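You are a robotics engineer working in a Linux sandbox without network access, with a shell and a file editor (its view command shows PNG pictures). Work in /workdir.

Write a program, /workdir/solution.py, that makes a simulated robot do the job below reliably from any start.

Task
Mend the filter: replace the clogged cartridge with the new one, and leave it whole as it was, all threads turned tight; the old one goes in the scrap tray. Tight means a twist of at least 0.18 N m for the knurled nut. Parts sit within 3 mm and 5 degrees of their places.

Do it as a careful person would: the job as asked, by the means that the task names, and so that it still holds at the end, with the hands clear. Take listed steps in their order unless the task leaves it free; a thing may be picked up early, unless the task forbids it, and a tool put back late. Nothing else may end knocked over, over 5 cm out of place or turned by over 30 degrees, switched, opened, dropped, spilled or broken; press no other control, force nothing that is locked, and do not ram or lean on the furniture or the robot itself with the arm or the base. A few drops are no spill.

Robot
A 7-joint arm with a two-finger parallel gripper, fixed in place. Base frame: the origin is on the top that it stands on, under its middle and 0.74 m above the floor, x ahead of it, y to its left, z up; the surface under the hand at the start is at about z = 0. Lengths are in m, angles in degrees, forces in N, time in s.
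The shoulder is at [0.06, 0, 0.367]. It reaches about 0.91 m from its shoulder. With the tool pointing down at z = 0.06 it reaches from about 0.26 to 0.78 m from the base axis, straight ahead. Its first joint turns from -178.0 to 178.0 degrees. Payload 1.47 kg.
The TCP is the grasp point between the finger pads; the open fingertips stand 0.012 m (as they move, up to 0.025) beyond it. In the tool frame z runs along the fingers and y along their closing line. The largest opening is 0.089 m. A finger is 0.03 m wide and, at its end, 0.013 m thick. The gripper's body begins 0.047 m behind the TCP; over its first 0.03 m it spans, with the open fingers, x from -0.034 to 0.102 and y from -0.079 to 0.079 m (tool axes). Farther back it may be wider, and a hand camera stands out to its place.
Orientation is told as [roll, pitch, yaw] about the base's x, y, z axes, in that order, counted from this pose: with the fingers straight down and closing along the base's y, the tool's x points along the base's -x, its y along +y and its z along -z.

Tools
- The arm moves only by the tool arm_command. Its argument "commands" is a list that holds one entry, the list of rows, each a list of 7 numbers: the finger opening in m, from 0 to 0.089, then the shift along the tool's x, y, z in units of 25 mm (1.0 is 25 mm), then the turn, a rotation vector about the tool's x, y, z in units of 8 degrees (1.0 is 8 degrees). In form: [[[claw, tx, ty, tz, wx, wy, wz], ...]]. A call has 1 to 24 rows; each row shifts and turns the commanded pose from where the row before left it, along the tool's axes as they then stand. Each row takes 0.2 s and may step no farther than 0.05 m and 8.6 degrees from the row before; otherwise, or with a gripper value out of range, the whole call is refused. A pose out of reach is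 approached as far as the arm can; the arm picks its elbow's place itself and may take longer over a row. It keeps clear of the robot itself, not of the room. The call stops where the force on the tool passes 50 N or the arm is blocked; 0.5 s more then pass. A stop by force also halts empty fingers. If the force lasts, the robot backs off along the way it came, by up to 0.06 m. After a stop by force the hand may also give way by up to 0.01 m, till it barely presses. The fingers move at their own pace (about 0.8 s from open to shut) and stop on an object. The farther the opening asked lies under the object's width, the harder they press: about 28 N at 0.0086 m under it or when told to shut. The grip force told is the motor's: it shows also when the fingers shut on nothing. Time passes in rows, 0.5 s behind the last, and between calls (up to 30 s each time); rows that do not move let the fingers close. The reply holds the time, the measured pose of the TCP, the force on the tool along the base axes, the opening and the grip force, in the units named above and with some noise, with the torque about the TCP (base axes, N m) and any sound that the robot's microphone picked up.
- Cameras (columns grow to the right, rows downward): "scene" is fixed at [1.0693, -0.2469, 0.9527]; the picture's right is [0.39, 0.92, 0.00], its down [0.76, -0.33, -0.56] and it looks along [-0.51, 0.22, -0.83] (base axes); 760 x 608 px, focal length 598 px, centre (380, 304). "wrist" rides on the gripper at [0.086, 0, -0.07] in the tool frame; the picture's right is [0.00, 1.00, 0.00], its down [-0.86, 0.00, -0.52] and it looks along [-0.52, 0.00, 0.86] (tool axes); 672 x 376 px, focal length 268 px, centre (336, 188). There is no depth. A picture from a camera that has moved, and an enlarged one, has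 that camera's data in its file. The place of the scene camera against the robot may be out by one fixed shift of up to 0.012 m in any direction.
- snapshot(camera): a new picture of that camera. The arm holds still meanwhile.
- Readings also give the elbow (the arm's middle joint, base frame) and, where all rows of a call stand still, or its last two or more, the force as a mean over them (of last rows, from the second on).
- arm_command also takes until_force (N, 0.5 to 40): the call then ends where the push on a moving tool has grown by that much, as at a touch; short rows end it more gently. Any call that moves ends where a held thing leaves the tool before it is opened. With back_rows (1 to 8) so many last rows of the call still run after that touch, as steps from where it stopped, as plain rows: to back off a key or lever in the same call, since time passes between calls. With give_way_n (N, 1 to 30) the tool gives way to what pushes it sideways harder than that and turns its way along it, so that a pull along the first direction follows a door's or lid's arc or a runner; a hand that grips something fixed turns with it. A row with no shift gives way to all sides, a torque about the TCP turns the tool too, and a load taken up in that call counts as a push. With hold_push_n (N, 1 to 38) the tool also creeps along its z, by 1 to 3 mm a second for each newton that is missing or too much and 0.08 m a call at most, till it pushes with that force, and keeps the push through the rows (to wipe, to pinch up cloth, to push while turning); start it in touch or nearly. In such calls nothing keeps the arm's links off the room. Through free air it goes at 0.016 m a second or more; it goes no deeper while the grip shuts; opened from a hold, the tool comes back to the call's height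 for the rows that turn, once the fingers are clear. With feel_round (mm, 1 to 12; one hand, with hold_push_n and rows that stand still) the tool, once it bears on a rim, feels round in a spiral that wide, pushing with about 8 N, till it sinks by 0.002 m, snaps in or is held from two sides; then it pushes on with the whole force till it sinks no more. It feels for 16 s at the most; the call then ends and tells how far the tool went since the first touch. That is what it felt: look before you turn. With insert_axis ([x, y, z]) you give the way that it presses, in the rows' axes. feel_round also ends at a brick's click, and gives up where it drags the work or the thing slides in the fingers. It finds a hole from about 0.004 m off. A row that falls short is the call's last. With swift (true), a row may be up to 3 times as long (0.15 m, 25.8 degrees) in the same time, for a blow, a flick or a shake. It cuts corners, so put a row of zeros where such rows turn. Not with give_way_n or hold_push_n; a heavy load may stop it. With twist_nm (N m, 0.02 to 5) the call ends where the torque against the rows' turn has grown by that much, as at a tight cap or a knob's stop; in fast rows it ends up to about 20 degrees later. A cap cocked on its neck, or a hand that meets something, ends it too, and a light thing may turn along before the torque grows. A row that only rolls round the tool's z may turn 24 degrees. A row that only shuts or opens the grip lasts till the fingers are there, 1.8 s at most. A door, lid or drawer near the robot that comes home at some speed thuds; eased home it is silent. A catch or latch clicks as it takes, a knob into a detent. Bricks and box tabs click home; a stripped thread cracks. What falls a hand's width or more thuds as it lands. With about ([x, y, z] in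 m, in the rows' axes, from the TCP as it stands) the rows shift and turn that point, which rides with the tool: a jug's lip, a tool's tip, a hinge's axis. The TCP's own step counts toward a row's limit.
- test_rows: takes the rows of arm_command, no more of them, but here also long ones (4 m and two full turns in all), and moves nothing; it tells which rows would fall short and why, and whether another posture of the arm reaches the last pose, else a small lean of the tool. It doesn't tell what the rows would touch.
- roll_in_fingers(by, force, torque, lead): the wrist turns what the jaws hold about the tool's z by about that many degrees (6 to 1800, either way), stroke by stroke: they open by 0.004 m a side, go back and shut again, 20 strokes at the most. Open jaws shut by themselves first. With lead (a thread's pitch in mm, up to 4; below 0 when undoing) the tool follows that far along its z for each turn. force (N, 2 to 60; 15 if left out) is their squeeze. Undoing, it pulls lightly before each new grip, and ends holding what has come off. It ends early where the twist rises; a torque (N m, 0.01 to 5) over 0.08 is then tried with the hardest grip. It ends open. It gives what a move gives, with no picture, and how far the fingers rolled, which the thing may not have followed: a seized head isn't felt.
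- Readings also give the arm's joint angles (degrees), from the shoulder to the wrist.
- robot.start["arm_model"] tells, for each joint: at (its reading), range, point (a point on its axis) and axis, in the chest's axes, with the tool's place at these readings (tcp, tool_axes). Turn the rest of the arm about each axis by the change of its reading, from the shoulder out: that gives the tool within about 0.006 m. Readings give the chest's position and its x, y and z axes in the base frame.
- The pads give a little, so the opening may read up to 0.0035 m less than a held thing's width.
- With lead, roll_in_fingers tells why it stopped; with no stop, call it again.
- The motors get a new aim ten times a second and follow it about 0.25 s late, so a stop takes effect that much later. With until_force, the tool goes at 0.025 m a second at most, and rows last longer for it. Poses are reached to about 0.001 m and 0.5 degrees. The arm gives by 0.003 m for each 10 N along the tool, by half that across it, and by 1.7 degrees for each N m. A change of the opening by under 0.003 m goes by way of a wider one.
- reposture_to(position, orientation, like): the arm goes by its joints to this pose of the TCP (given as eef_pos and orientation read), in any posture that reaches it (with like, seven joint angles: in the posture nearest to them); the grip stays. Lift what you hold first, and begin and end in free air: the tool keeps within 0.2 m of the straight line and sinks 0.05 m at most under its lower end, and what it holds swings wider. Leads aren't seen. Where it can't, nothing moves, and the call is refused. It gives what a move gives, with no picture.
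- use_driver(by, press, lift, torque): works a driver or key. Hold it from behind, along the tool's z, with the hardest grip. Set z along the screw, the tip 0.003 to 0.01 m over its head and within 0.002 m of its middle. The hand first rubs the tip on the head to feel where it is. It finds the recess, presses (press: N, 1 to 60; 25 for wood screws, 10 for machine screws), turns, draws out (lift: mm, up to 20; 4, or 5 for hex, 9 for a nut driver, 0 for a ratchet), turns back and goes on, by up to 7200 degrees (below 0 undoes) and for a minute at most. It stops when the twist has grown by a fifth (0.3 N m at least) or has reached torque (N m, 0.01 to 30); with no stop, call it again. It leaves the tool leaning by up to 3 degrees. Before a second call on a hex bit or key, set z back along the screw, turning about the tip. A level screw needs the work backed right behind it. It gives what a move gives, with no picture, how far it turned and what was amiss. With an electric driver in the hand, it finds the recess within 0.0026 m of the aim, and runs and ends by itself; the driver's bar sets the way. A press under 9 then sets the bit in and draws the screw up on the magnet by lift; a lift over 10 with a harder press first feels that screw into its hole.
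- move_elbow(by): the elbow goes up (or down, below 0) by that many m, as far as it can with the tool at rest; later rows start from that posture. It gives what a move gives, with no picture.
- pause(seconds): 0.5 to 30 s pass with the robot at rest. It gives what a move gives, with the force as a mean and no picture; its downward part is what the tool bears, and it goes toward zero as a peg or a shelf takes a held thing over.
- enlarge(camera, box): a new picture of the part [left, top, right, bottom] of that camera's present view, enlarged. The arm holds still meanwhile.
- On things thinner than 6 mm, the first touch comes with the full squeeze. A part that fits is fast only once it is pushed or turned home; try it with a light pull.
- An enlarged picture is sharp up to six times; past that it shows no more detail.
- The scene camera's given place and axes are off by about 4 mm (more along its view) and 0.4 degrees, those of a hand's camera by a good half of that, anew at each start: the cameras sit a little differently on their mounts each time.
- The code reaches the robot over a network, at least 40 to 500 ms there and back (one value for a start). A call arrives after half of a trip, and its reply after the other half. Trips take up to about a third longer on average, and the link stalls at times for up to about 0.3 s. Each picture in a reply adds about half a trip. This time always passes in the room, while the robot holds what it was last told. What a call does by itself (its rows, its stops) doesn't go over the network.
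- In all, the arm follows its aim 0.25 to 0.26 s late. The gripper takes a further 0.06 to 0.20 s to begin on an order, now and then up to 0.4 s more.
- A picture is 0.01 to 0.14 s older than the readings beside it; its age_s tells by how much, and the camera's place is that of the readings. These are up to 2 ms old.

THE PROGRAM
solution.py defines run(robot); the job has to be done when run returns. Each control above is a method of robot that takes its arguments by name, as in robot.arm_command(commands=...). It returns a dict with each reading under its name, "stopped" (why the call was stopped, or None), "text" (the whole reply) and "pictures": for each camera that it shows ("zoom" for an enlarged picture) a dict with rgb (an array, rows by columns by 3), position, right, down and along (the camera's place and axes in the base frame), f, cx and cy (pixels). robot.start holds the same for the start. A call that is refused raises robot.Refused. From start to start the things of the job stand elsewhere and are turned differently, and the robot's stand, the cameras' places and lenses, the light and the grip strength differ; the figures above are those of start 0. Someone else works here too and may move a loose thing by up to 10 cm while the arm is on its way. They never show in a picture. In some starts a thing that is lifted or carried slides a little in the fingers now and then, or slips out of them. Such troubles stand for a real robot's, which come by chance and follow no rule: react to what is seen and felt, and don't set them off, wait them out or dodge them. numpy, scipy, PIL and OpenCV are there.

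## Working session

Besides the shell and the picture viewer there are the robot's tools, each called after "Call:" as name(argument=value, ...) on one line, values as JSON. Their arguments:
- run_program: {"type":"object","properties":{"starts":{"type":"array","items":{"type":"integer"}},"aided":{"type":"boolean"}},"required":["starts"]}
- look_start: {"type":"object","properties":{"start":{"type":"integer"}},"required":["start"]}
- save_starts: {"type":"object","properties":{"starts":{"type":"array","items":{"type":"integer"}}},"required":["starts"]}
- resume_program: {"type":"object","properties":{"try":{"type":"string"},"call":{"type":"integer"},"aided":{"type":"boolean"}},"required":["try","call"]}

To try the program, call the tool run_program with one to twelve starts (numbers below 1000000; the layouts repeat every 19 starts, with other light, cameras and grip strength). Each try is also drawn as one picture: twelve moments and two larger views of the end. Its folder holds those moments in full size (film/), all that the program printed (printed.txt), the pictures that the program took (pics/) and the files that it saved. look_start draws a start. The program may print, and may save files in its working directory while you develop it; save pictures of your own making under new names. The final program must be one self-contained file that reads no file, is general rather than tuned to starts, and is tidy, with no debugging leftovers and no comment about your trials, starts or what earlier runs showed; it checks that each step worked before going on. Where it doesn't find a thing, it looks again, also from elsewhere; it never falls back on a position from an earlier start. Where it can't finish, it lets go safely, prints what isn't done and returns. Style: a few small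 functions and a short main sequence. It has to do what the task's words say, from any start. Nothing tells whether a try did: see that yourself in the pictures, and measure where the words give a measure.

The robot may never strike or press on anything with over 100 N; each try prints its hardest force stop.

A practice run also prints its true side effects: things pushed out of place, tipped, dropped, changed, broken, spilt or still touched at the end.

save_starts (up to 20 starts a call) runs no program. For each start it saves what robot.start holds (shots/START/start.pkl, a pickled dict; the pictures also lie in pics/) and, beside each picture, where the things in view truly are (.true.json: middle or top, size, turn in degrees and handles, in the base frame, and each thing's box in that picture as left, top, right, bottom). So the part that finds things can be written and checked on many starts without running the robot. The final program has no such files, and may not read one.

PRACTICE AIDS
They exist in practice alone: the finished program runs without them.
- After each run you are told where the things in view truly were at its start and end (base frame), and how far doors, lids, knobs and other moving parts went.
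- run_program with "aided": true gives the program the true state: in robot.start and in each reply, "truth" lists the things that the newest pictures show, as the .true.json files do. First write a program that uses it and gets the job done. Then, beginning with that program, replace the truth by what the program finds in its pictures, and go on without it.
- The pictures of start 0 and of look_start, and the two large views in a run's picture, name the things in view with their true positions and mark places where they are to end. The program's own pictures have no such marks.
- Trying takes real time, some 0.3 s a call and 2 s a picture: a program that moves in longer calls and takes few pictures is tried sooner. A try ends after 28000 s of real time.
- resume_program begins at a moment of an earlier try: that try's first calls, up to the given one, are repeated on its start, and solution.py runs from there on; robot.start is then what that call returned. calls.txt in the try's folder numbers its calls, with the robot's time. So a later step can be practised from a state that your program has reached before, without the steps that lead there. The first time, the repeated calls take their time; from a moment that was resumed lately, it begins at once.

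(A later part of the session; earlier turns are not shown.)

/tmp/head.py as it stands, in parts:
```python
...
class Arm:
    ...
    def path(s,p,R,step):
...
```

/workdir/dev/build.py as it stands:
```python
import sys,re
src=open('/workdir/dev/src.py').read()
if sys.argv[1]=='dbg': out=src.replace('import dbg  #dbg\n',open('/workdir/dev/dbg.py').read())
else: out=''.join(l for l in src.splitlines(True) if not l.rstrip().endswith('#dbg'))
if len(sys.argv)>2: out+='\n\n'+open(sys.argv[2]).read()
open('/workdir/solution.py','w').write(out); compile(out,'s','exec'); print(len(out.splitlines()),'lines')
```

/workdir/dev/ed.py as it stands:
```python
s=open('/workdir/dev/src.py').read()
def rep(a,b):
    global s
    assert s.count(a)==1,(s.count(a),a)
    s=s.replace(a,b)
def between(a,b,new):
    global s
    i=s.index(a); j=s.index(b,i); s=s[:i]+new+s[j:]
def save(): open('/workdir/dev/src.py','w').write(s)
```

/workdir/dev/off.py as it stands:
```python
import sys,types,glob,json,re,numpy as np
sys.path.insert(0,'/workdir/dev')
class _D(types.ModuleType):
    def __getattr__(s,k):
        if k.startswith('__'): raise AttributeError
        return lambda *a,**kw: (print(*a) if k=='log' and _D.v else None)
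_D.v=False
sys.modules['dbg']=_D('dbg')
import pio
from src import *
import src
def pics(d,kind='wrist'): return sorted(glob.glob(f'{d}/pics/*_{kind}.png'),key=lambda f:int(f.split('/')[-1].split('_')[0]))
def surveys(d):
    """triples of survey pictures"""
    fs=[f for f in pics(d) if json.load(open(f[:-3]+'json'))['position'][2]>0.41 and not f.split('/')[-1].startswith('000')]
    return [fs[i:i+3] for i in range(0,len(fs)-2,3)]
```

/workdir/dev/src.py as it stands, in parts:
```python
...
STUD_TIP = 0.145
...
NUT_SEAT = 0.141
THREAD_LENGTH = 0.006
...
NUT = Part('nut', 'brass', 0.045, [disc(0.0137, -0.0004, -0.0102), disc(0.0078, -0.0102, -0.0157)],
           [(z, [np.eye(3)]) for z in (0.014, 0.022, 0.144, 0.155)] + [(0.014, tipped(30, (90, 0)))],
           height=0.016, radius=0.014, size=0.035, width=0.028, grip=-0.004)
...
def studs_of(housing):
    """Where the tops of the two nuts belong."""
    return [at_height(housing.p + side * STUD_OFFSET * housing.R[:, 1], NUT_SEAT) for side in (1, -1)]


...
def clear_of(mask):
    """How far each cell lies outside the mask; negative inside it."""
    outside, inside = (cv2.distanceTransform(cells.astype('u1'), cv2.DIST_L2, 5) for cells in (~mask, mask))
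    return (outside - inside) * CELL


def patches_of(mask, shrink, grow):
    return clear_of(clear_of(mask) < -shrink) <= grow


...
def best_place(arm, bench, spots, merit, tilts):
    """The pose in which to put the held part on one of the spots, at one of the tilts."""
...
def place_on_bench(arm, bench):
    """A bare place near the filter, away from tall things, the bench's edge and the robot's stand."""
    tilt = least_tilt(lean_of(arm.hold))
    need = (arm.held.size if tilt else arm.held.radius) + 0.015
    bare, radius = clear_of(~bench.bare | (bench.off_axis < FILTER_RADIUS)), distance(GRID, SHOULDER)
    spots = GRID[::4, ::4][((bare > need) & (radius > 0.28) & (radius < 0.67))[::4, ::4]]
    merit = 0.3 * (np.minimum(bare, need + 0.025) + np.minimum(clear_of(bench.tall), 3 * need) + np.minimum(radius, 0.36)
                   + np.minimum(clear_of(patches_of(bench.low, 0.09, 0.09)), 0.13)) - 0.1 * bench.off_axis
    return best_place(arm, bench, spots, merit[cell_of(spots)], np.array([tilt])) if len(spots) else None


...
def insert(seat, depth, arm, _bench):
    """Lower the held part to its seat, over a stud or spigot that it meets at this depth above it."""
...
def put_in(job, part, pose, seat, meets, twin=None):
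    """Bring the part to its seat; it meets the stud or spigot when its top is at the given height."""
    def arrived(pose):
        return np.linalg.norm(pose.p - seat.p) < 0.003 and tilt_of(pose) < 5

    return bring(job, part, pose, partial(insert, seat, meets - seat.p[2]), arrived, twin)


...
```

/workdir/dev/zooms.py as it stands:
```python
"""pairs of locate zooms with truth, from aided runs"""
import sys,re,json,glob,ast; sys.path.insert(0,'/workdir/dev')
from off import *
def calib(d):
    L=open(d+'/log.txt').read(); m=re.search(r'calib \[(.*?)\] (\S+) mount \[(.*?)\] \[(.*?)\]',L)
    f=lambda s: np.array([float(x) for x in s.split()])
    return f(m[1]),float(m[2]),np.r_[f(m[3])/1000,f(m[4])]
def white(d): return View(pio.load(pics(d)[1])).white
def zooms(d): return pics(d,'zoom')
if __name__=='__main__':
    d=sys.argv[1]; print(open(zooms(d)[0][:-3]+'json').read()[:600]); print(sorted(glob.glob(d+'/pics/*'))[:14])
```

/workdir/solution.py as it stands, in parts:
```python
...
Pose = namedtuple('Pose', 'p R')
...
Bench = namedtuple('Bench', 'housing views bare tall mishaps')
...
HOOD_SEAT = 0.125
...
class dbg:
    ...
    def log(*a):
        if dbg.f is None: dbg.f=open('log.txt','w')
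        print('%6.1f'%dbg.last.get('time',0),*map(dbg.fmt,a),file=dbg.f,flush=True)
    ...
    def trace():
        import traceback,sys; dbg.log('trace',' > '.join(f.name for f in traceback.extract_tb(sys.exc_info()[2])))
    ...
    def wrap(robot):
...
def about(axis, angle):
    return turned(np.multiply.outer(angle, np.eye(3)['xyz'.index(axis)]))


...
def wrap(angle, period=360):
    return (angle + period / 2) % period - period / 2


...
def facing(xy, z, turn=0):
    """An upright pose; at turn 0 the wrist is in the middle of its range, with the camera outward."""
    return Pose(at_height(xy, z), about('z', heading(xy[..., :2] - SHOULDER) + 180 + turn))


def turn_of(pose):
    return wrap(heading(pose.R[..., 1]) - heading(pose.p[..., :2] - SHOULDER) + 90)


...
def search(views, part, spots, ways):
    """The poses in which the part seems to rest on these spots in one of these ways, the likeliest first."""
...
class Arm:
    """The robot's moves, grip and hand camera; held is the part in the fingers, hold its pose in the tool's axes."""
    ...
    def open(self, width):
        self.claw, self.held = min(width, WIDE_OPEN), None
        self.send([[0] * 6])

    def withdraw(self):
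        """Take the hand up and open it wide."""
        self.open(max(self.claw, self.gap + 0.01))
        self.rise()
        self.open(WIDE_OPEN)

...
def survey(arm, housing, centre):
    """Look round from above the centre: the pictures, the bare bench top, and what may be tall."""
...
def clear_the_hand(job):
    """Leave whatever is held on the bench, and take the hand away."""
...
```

View /tmp/o.png

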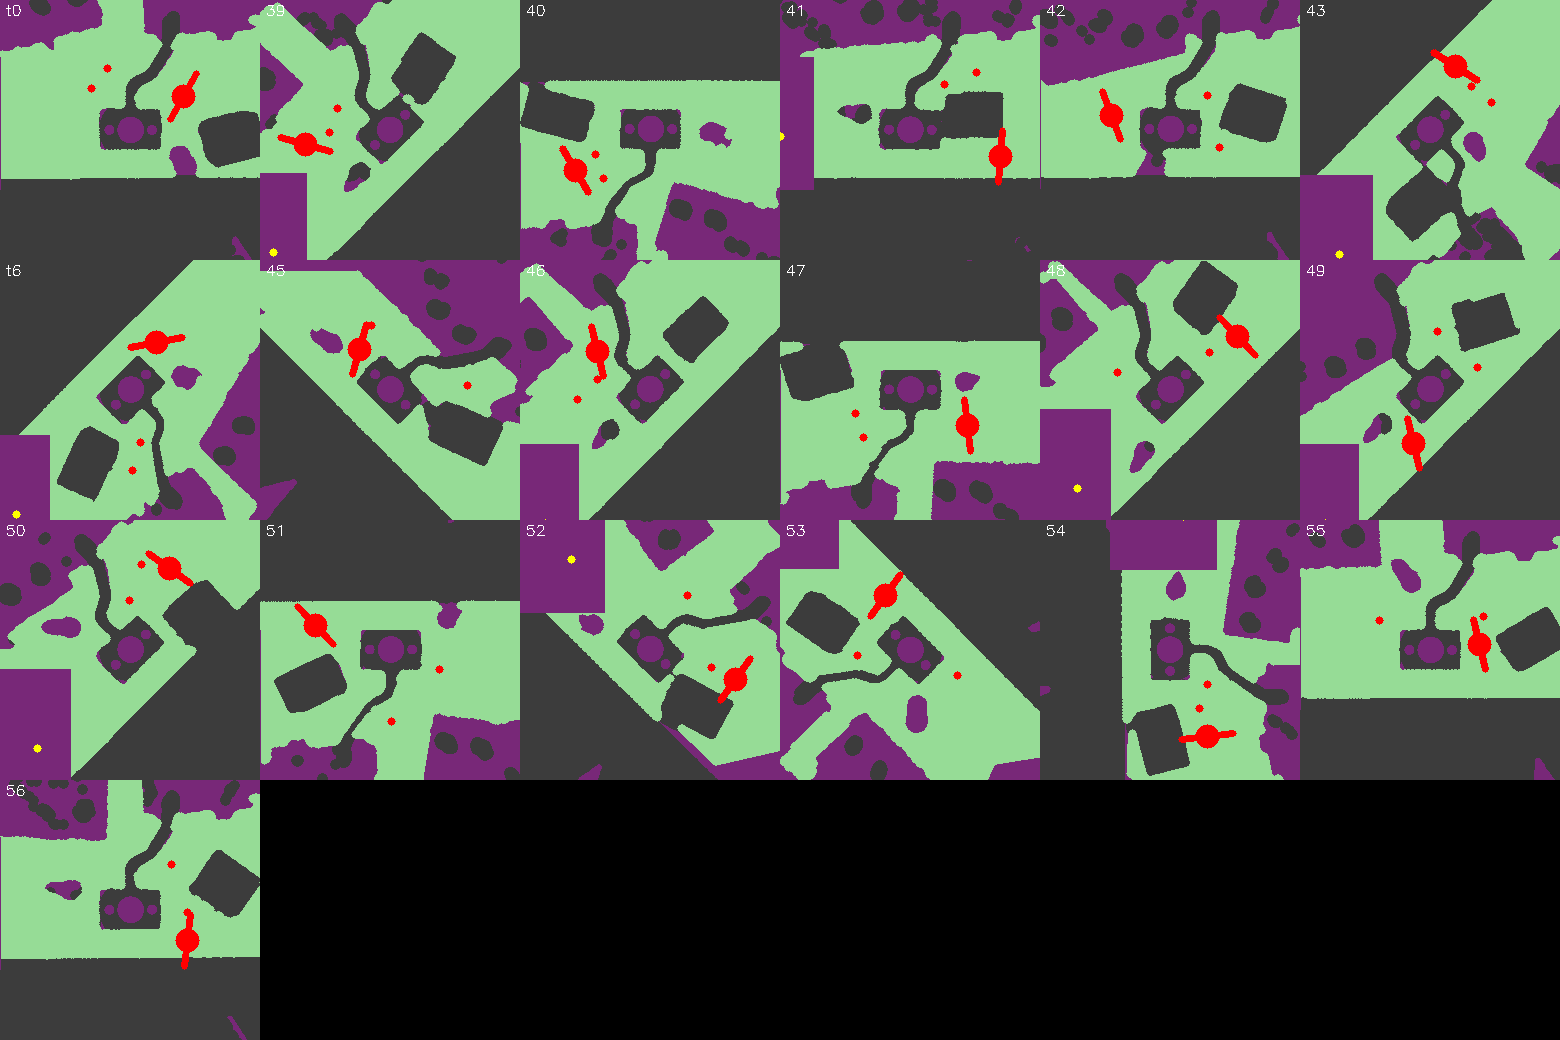

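```bash
cd /workdir && python3 - <<'EOF'
import sys; sys.path.insert(0,'/workdir/dev')
from ed import *
between("    merit = 0.3 * (np.minimum(bare, need + 0.025)","    return best_place(arm, bench, spots, merit[cell",'''    floor = patches_of(bench.low, 0.09, 0.09)
    merit = (0.3 * (np.minimum(bare, need + 0.025) + np.minimum(clear_of(bench.tall), 0.12) + np.minimum(radius, 0.36))
             + 0.8 * np.minimum(clear_of(floor), 0.14) - 0.1 * bench.off_axis)
''')
save()
EOF
cd dev && OMP_NUM_THREADS=1 python3 t18.py
```

```text
[0, 1, 2, 3, 4, 5, 6, 7, 8, 9, 10, 11, 12, 13, 14, 15, 16, 17, 18]
```

View /tmp/o.png

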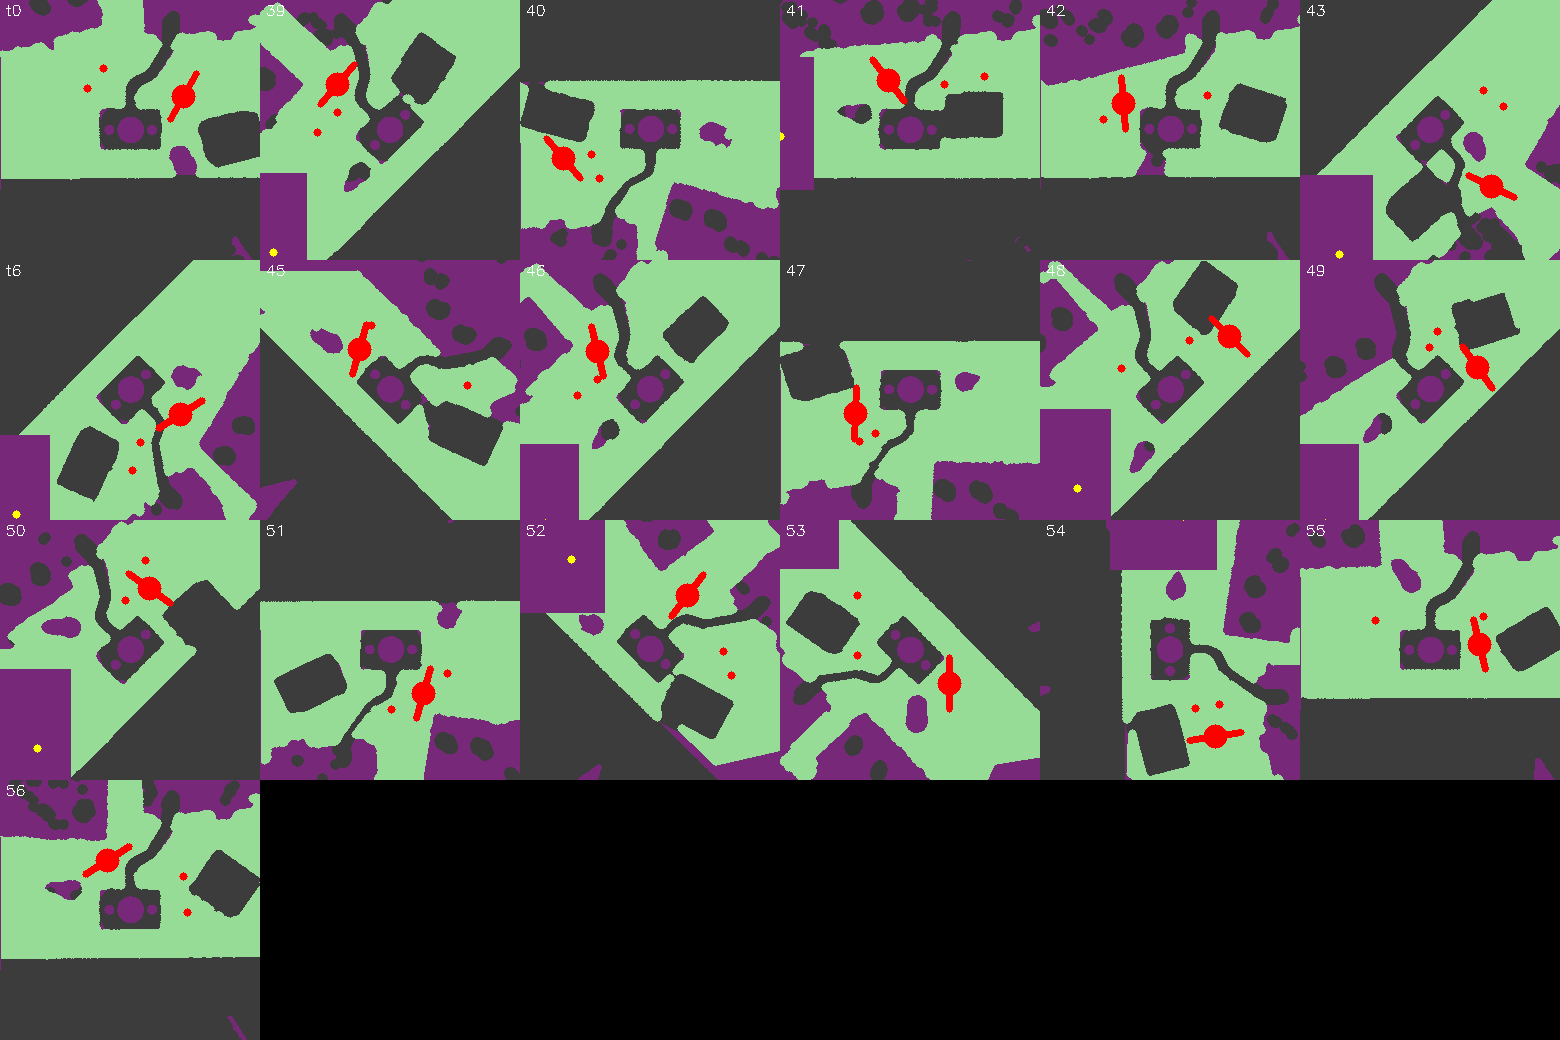

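```bash
cd /workdir && cat > dev/mkresume.py <<'EOF'
"""mkresume.py rundir time step [extra code]: builds solution.py to go on from a logged state; prints the call number"""
import sys,os; sys.path.insert(0,'/workdir/dev')
from zooms import *
d,t,step=sys.argv[1],float(sys.argv[2]),sys.argv[3]; hp,yaw,mount=calib(d); w=white(d)
last={}; nuts=[]
for l in open(d+'/log.txt'):
    if l.split() and re.match(r'[\d.]+$',l.split()[0]) and float(l.split()[0])>t: break
    m=re.search(r' place (nut|hood) \[(.*?)\]',l)
    if m and m[1]=='nut' and len(nuts)<2: nuts.append([float(x) for x in m[2].split()])
    elif m and m[1]=='hood': last['hood']=[float(x) for x in m[2].split()]
code=f'''
def run(robot):
    if 'wrist' not in robot.start.get('pictures',{{}}):
        s=robot.snapshot(camera='wrist'); robot.start['pictures']=s['pictures']
    robot=dbg.wrap(robot); arm=Arm(robot); arm.white=np.array({w.tolist()},'f4'); arm.mount=np.array({mount.tolist()})
    p=np.array({hp.tolist()}); H=facing(p,HOOD_SEAT,wrap(turn_of(Pose(p,about('z',{yaw}-90))),180))
    job=SimpleNamespace(arm=arm,housing=H,bench=Bench(H),nuts=[Pose(np.array(n),np.eye(3)) for n in {nuts}],hood=Pose(np.array({last.get('hood',[0,0,0])}),np.eye(3)))
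    arm.claw=arm.gap; arm.withdraw(); job.bench.survey(arm,p)
    try:
        {step}
        print('DONE')
    except (Failure, robot.Refused) as trouble: dbg.trace(); print('Stopped',trouble)
    clear_the_hand(job)
'''
open('/workdir/dev/e7.py','w').write(code); os.system('python3 /workdir/dev/build.py dbg /workdir/dev/e7.py')
print('call',[l.strip() for l in open(d+'/calls.txt') if float(l.split()[1])>=t and 'arm_command' in l][0])
EOF
python3 dev/mkresume.py runs/027_start52 977 "put_the_hood_on(job)"
```

```text
1143 lines
call 361 977.6 s arm_command
```

Call:
resume_program(try="027_start52", call=361, aided=true)

```text
start 52: the program crashed; ended at 1004 s after 6 calls; force stops 1, the hardest at 53 N; side effects: none; picture: runs/028_start52/film.png
truly, at the start (base frame, m): new cartridge middle [0.128, -0.196, 0.035], turned 133.0 degrees; filter hood middle [0.297, -0.269, 0.09], turned -45.0 degrees; knurled nut middle [0.252, -0.223, 0.133], turned -45.0 degrees; knurled nut middle [0.342, -0.314, 0.133], turned -45.0 degrees; clogged cartridge middle [0.297, -0.269, 0.065], turned -45.0 degrees; scrap tray top [0.423, -0.436, 0.004], turned -29.0 degrees; scrap tray middle [0.423, -0.436, 0.018], turned -29.0 degrees
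truly, at the end (base frame, m): new cartridge middle [0.128, -0.196, 0.035], turned 133.0 degrees; filter hood middle [0.297, -0.268, 0.09], turned -45.0 degrees; knurled nut middle [0.503, -0.297, 0.008], turned -138.0 degrees; clogged cartridge middle [0.298, -0.269, 0.065], turned -45.0 degrees
Traceback (most recent call last):
  File "solution.py", line 1138, in run
    arm.claw=arm.gap; arm.withdraw(); job.bench.survey(arm,p)
                                      ~~~~~~~~~~~~~~~~^^^^^^^
  File "solution.py", line 671, in survey
    self.views = look_round(arm, centre)
                 ~~~~~~~~~~^^^^^^^^^^^^^
  File "solution.py", line 659, in look_round
    return [arm.look_past() for _ in arm.circle(centre, max(0.36, arm.safe_height() + 0.11), (-85, 0, 85))]
                                     ~~~~~~~~~~^^^^^^^^^^^^^^^^^^^^^^^^^^^^^^^^^^^^^^^^^^^^^^^^^^^^^^^^^^^
  File "solution.py", line 569, in circle
    self.travel(Pose(p, R @ DOWN))
    ~~~~~~~~~~~^^^^^^^^^^^^^^^^^^^
  File "solution.py", line 557, in travel
    self.rise(level)
    ~~~~~~~~~^^^^^^^
  File "solution.py", line 544, in rise
    self.glide(Pose(at_height(self.pose.p, level), self.pose.R), 0.015)
    ~~~~~~~~~~^^^^^^^^^^^^^^^^^^^^^^^^^^^^^^^^^^^^^^^^^^^^^^^^^^^^^^^^^
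  File "solution.py", line 527, in glide
    if self.move(goal, stride, **options):
       ~~~~~~~~~^^^^^^^^^^^^^^^^^^^^^^^^^
  File "solution.py", line 524, in move
    raise Failure('the arm does not get to its goal')
<run_path>.Failure: the arm does not get to its goal
```

```bash
cd /workdir && cat > dev/e8.py <<'EOF'
def run(robot):
    robot=dbg.wrap(robot); job=SimpleNamespace(arm=Arm(robot))
    def nuts(job):
        for k,stud in enumerate(studs_of(job.housing)):
            dbg.drops['nut']=0
            job.nuts[k]=put_in(job,NUT,job.nuts[k],facing(stud,NUT_SEAT+THREAD_LENGTH),STUD_TIP+NUT.height,twin=job.nuts[1-k]); job.arm.withdraw()
    plan=[(find_the_filter,{}),(take_the_nuts_off,{}),(take_the_hood_off,{}),(scrap_the_clogged_cartridge,{'clogged':(.5,1)}),
          (put_the_new_cartridge_in,{'new':(1,2)}),(put_the_hood_on,{'hood':(1,2)}),(nuts,{'nut':(1,2)})]
    for step,drop in plan:
        dbg.DROP=drop; dbg.log('=====',step.__name__)
        try: step(job)
        except (Failure,robot.Refused) as e:
            dbg.trace(); dbg.log('FAILED',step.__name__,e); sys.stdout.write('FAILED %s %s\n'%(step.__name__,e)); clear_the_hand(job)
            if not drop: return
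import sys
print=lambda *a,**k: sys.modules['builtins'].print(*a,**k) if 'file' in k else None
EOF
python3 dev/build.py dbg dev/e8.py
cat > dev/sumlog.sh <<'EOF'
#!/bin/bash
# compact story of a run's log from a given step on
grep -vE "  fit|height|undo|pleats|collar|tray\?|elbow|landing|trace|in hand|SOUND|stop:|test drop|set down|  way|hold |calib|alt[01]| down " $1/log.txt | awk "/${2:-scrap}/{p=1} p" | sed -E "s/tcp \[[^]]*\] //; s/ score None//; s/cartridge //g; s/ yaw.*//; s/ width.*//" | cut -c1-${3:-130}
EOF
chmod +x dev/sumlog.sh
```

```text
1146 lines
```

Call:
run_program(starts=[57,58,59,60], aided=true)

```text
start 57: the program ran to its end; ended at 2052 s after 921 calls; force stops 0; side effects: pf hood was dropped, not set down; pf nut was dropped, not set down; picture: runs/029_start57/film.png
truly, at the start (base frame, m): new cartridge middle [0.699, -0.058, 0.035], turned -28.0 degrees; filter hood middle [0.55, 0.02, 0.09], turned 0.0 degrees; knurled nut middle [0.486, 0.02, 0.133], turned 0.0 degrees; knurled nut middle [0.614, 0.02, 0.133], turned 0.0 degrees; clogged cartridge middle [0.55, 0.02, 0.065], turned 0.0 degrees; scrap tray top [0.847, -0.001, 0.004], turned 14.0 degrees
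truly, at the end (base frame, m): new cartridge middle [0.347, 0.036, 0.025], turned -86.0 degrees; filter hood middle [0.551, 0.02, 0.09], turned 0.0 degrees; knurled nut middle [0.432, 0.143, 0.008], turned -128.0 degrees; knurled nut middle [0.454, 0.542, 0.014], turned -26.0 degrees; clogged cartridge middle [0.853, 0.002, 0.039], turned 20.0 degrees; scrap tray top [0.847, -0.001, 0.004], turned 15.0 degrees; leaflet middle [0.236, 0.385, 0.133], turned 14.0 degrees
FAILED put_the_new_cartridge_in the hand met something on its way
FAILED nuts the nut is not to be seen

start 58: the program ran to its end; ended at 1873 s after 854 calls; force stops 0; side effects: pf hood was dropped, not set down; pf nut was dropped, not set down; picture: runs/029_start58/film.png
truly, at the start (base frame, m): new cartridge middle [0.321, 0.238, 0.035], turned 0.0 degrees; filter hood middle [0.41, 0.368, 0.09], turned 45.0 degrees; knurled nut middle [0.365, 0.322, 0.133], turned 45.0 degrees; knurled nut middle [0.455, 0.413, 0.133], turned 45.0 degrees; clogged cartridge middle [0.41, 0.368, 0.065], turned 45.0 degrees; scrap tray top [0.51, 0.54, 0.004], turned 55.0 degrees; scrap tray middle [0.51, 0.54, 0.018], turned 55.0 degrees
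truly, at the end (base frame, m): new cartridge middle [0.411, 0.367, 0.065], turned 4.0 degrees; filter hood middle [0.409, 0.368, 0.09], turned -135.0 degrees; knurled nut middle [0.238, 0.372, 0.008], turned -43.0 degrees; knurled nut middle [0.263, 0.239, 0.014], turned 179.0 degrees; clogged cartridge middle [0.514, 0.536, 0.039], turned 28.0 degrees; scrap tray top [0.514, 0.545, 0.004], turned 54.0 degrees; leaflet middle [-0.07, 0.418, 0.133], turned 51.0 degrees
FAILED nuts the arm does not get to its goal

start 59: the program ran to its end; ended at 3291 s after 1441 calls; force stops 0; side effects: pf hood is still touched; picture: runs/029_start59/film.png
truly, at the start (base frame, m): new cartridge middle [0.731, 0.273, 0.035], turned 35.0 degrees; filter hood middle [0.55, 0.28, 0.09], turned -180.0 degrees; knurled nut middle [0.614, 0.28, 0.133], turned -180.0 degrees; knurled nut middle [0.486, 0.28, 0.133], turned -180.0 degrees; clogged cartridge middle [0.55, 0.28, 0.065], turned -180.0 degrees; scrap tray top [0.288, 0.32, 0.004], turned 165.0 degrees
truly, at the end (base frame, m): new cartridge middle [0.734, 0.202, 0.025], turned 14.0 degrees; filter hood middle [0.529, 0.326, 0.364], turned -145.0 degrees; knurled nut middle [0.387, 0.125, 0.008], turned 15.0 degrees; knurled nut middle [0.324, 0.143, 0.008], turned -135.0 degrees; clogged cartridge middle [0.298, 0.319, 0.039], turned -67.0 degrees; scrap tray top [0.286, 0.322, 0.004], turned 164.0 degrees; scrap tray middle [0.286, 0.322, 0.018], turned 164.0 degrees
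FAILED put_the_new_cartridge_in the new cartridge does not get to its place
FAILED put_the_hood_on the hood does not get to its place
FAILED nuts the nut does not get to its place

start 60: the program ran to its end; ended at 3579 s after 1497 calls; force stops 0; side effects: none; picture: runs/029_start60/film.png
truly, at the start (base frame, m): new cartridge middle [0.303, 0.066, 0.035], turned 38.0 degrees; filter hood middle [0.45, 0.02, 0.09], turned 0.0 degrees; knurled nut middle [0.386, 0.02, 0.133], turned 0.0 degrees; knurled nut middle [0.514, 0.02, 0.133], turned 0.0 degrees; clogged cartridge middle [0.45, 0.02, 0.065], turned 0.0 degrees; scrap tray top [0.635, 0.057, 0.004], turned 0.0 degrees; leaflet middle [0.274, 0.371, 0.133], turned 4.0 degrees; scrap tray middle [0.635, 0.057, 0.018], turned 0.0 degrees
truly, at the end (base frame, m): new cartridge middle [0.289, 0.167, 0.024], turned 117.0 degrees; filter hood middle [0.613, 0.022, 0.063], turned -175.0 degrees; knurled nut middle [0.695, 0.192, 0.014], turned -63.0 degrees; knurled nut middle [0.514, 0.02, 0.139], turned -114.0 degrees; clogged cartridge middle [0.628, 0.091, 0.047], turned -2.0 degrees; scrap tray top [0.636, 0.055, 0.004], turned 1.0 degrees; scrap tray middle [0.636, 0.055, 0.018], turned 1.0 degrees
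FAILED put_the_new_cartridge_in the new cartridge does not get to its place
FAILED put_the_hood_on the hood is not to be seen
FAILED nuts the nut does not get to its place
```

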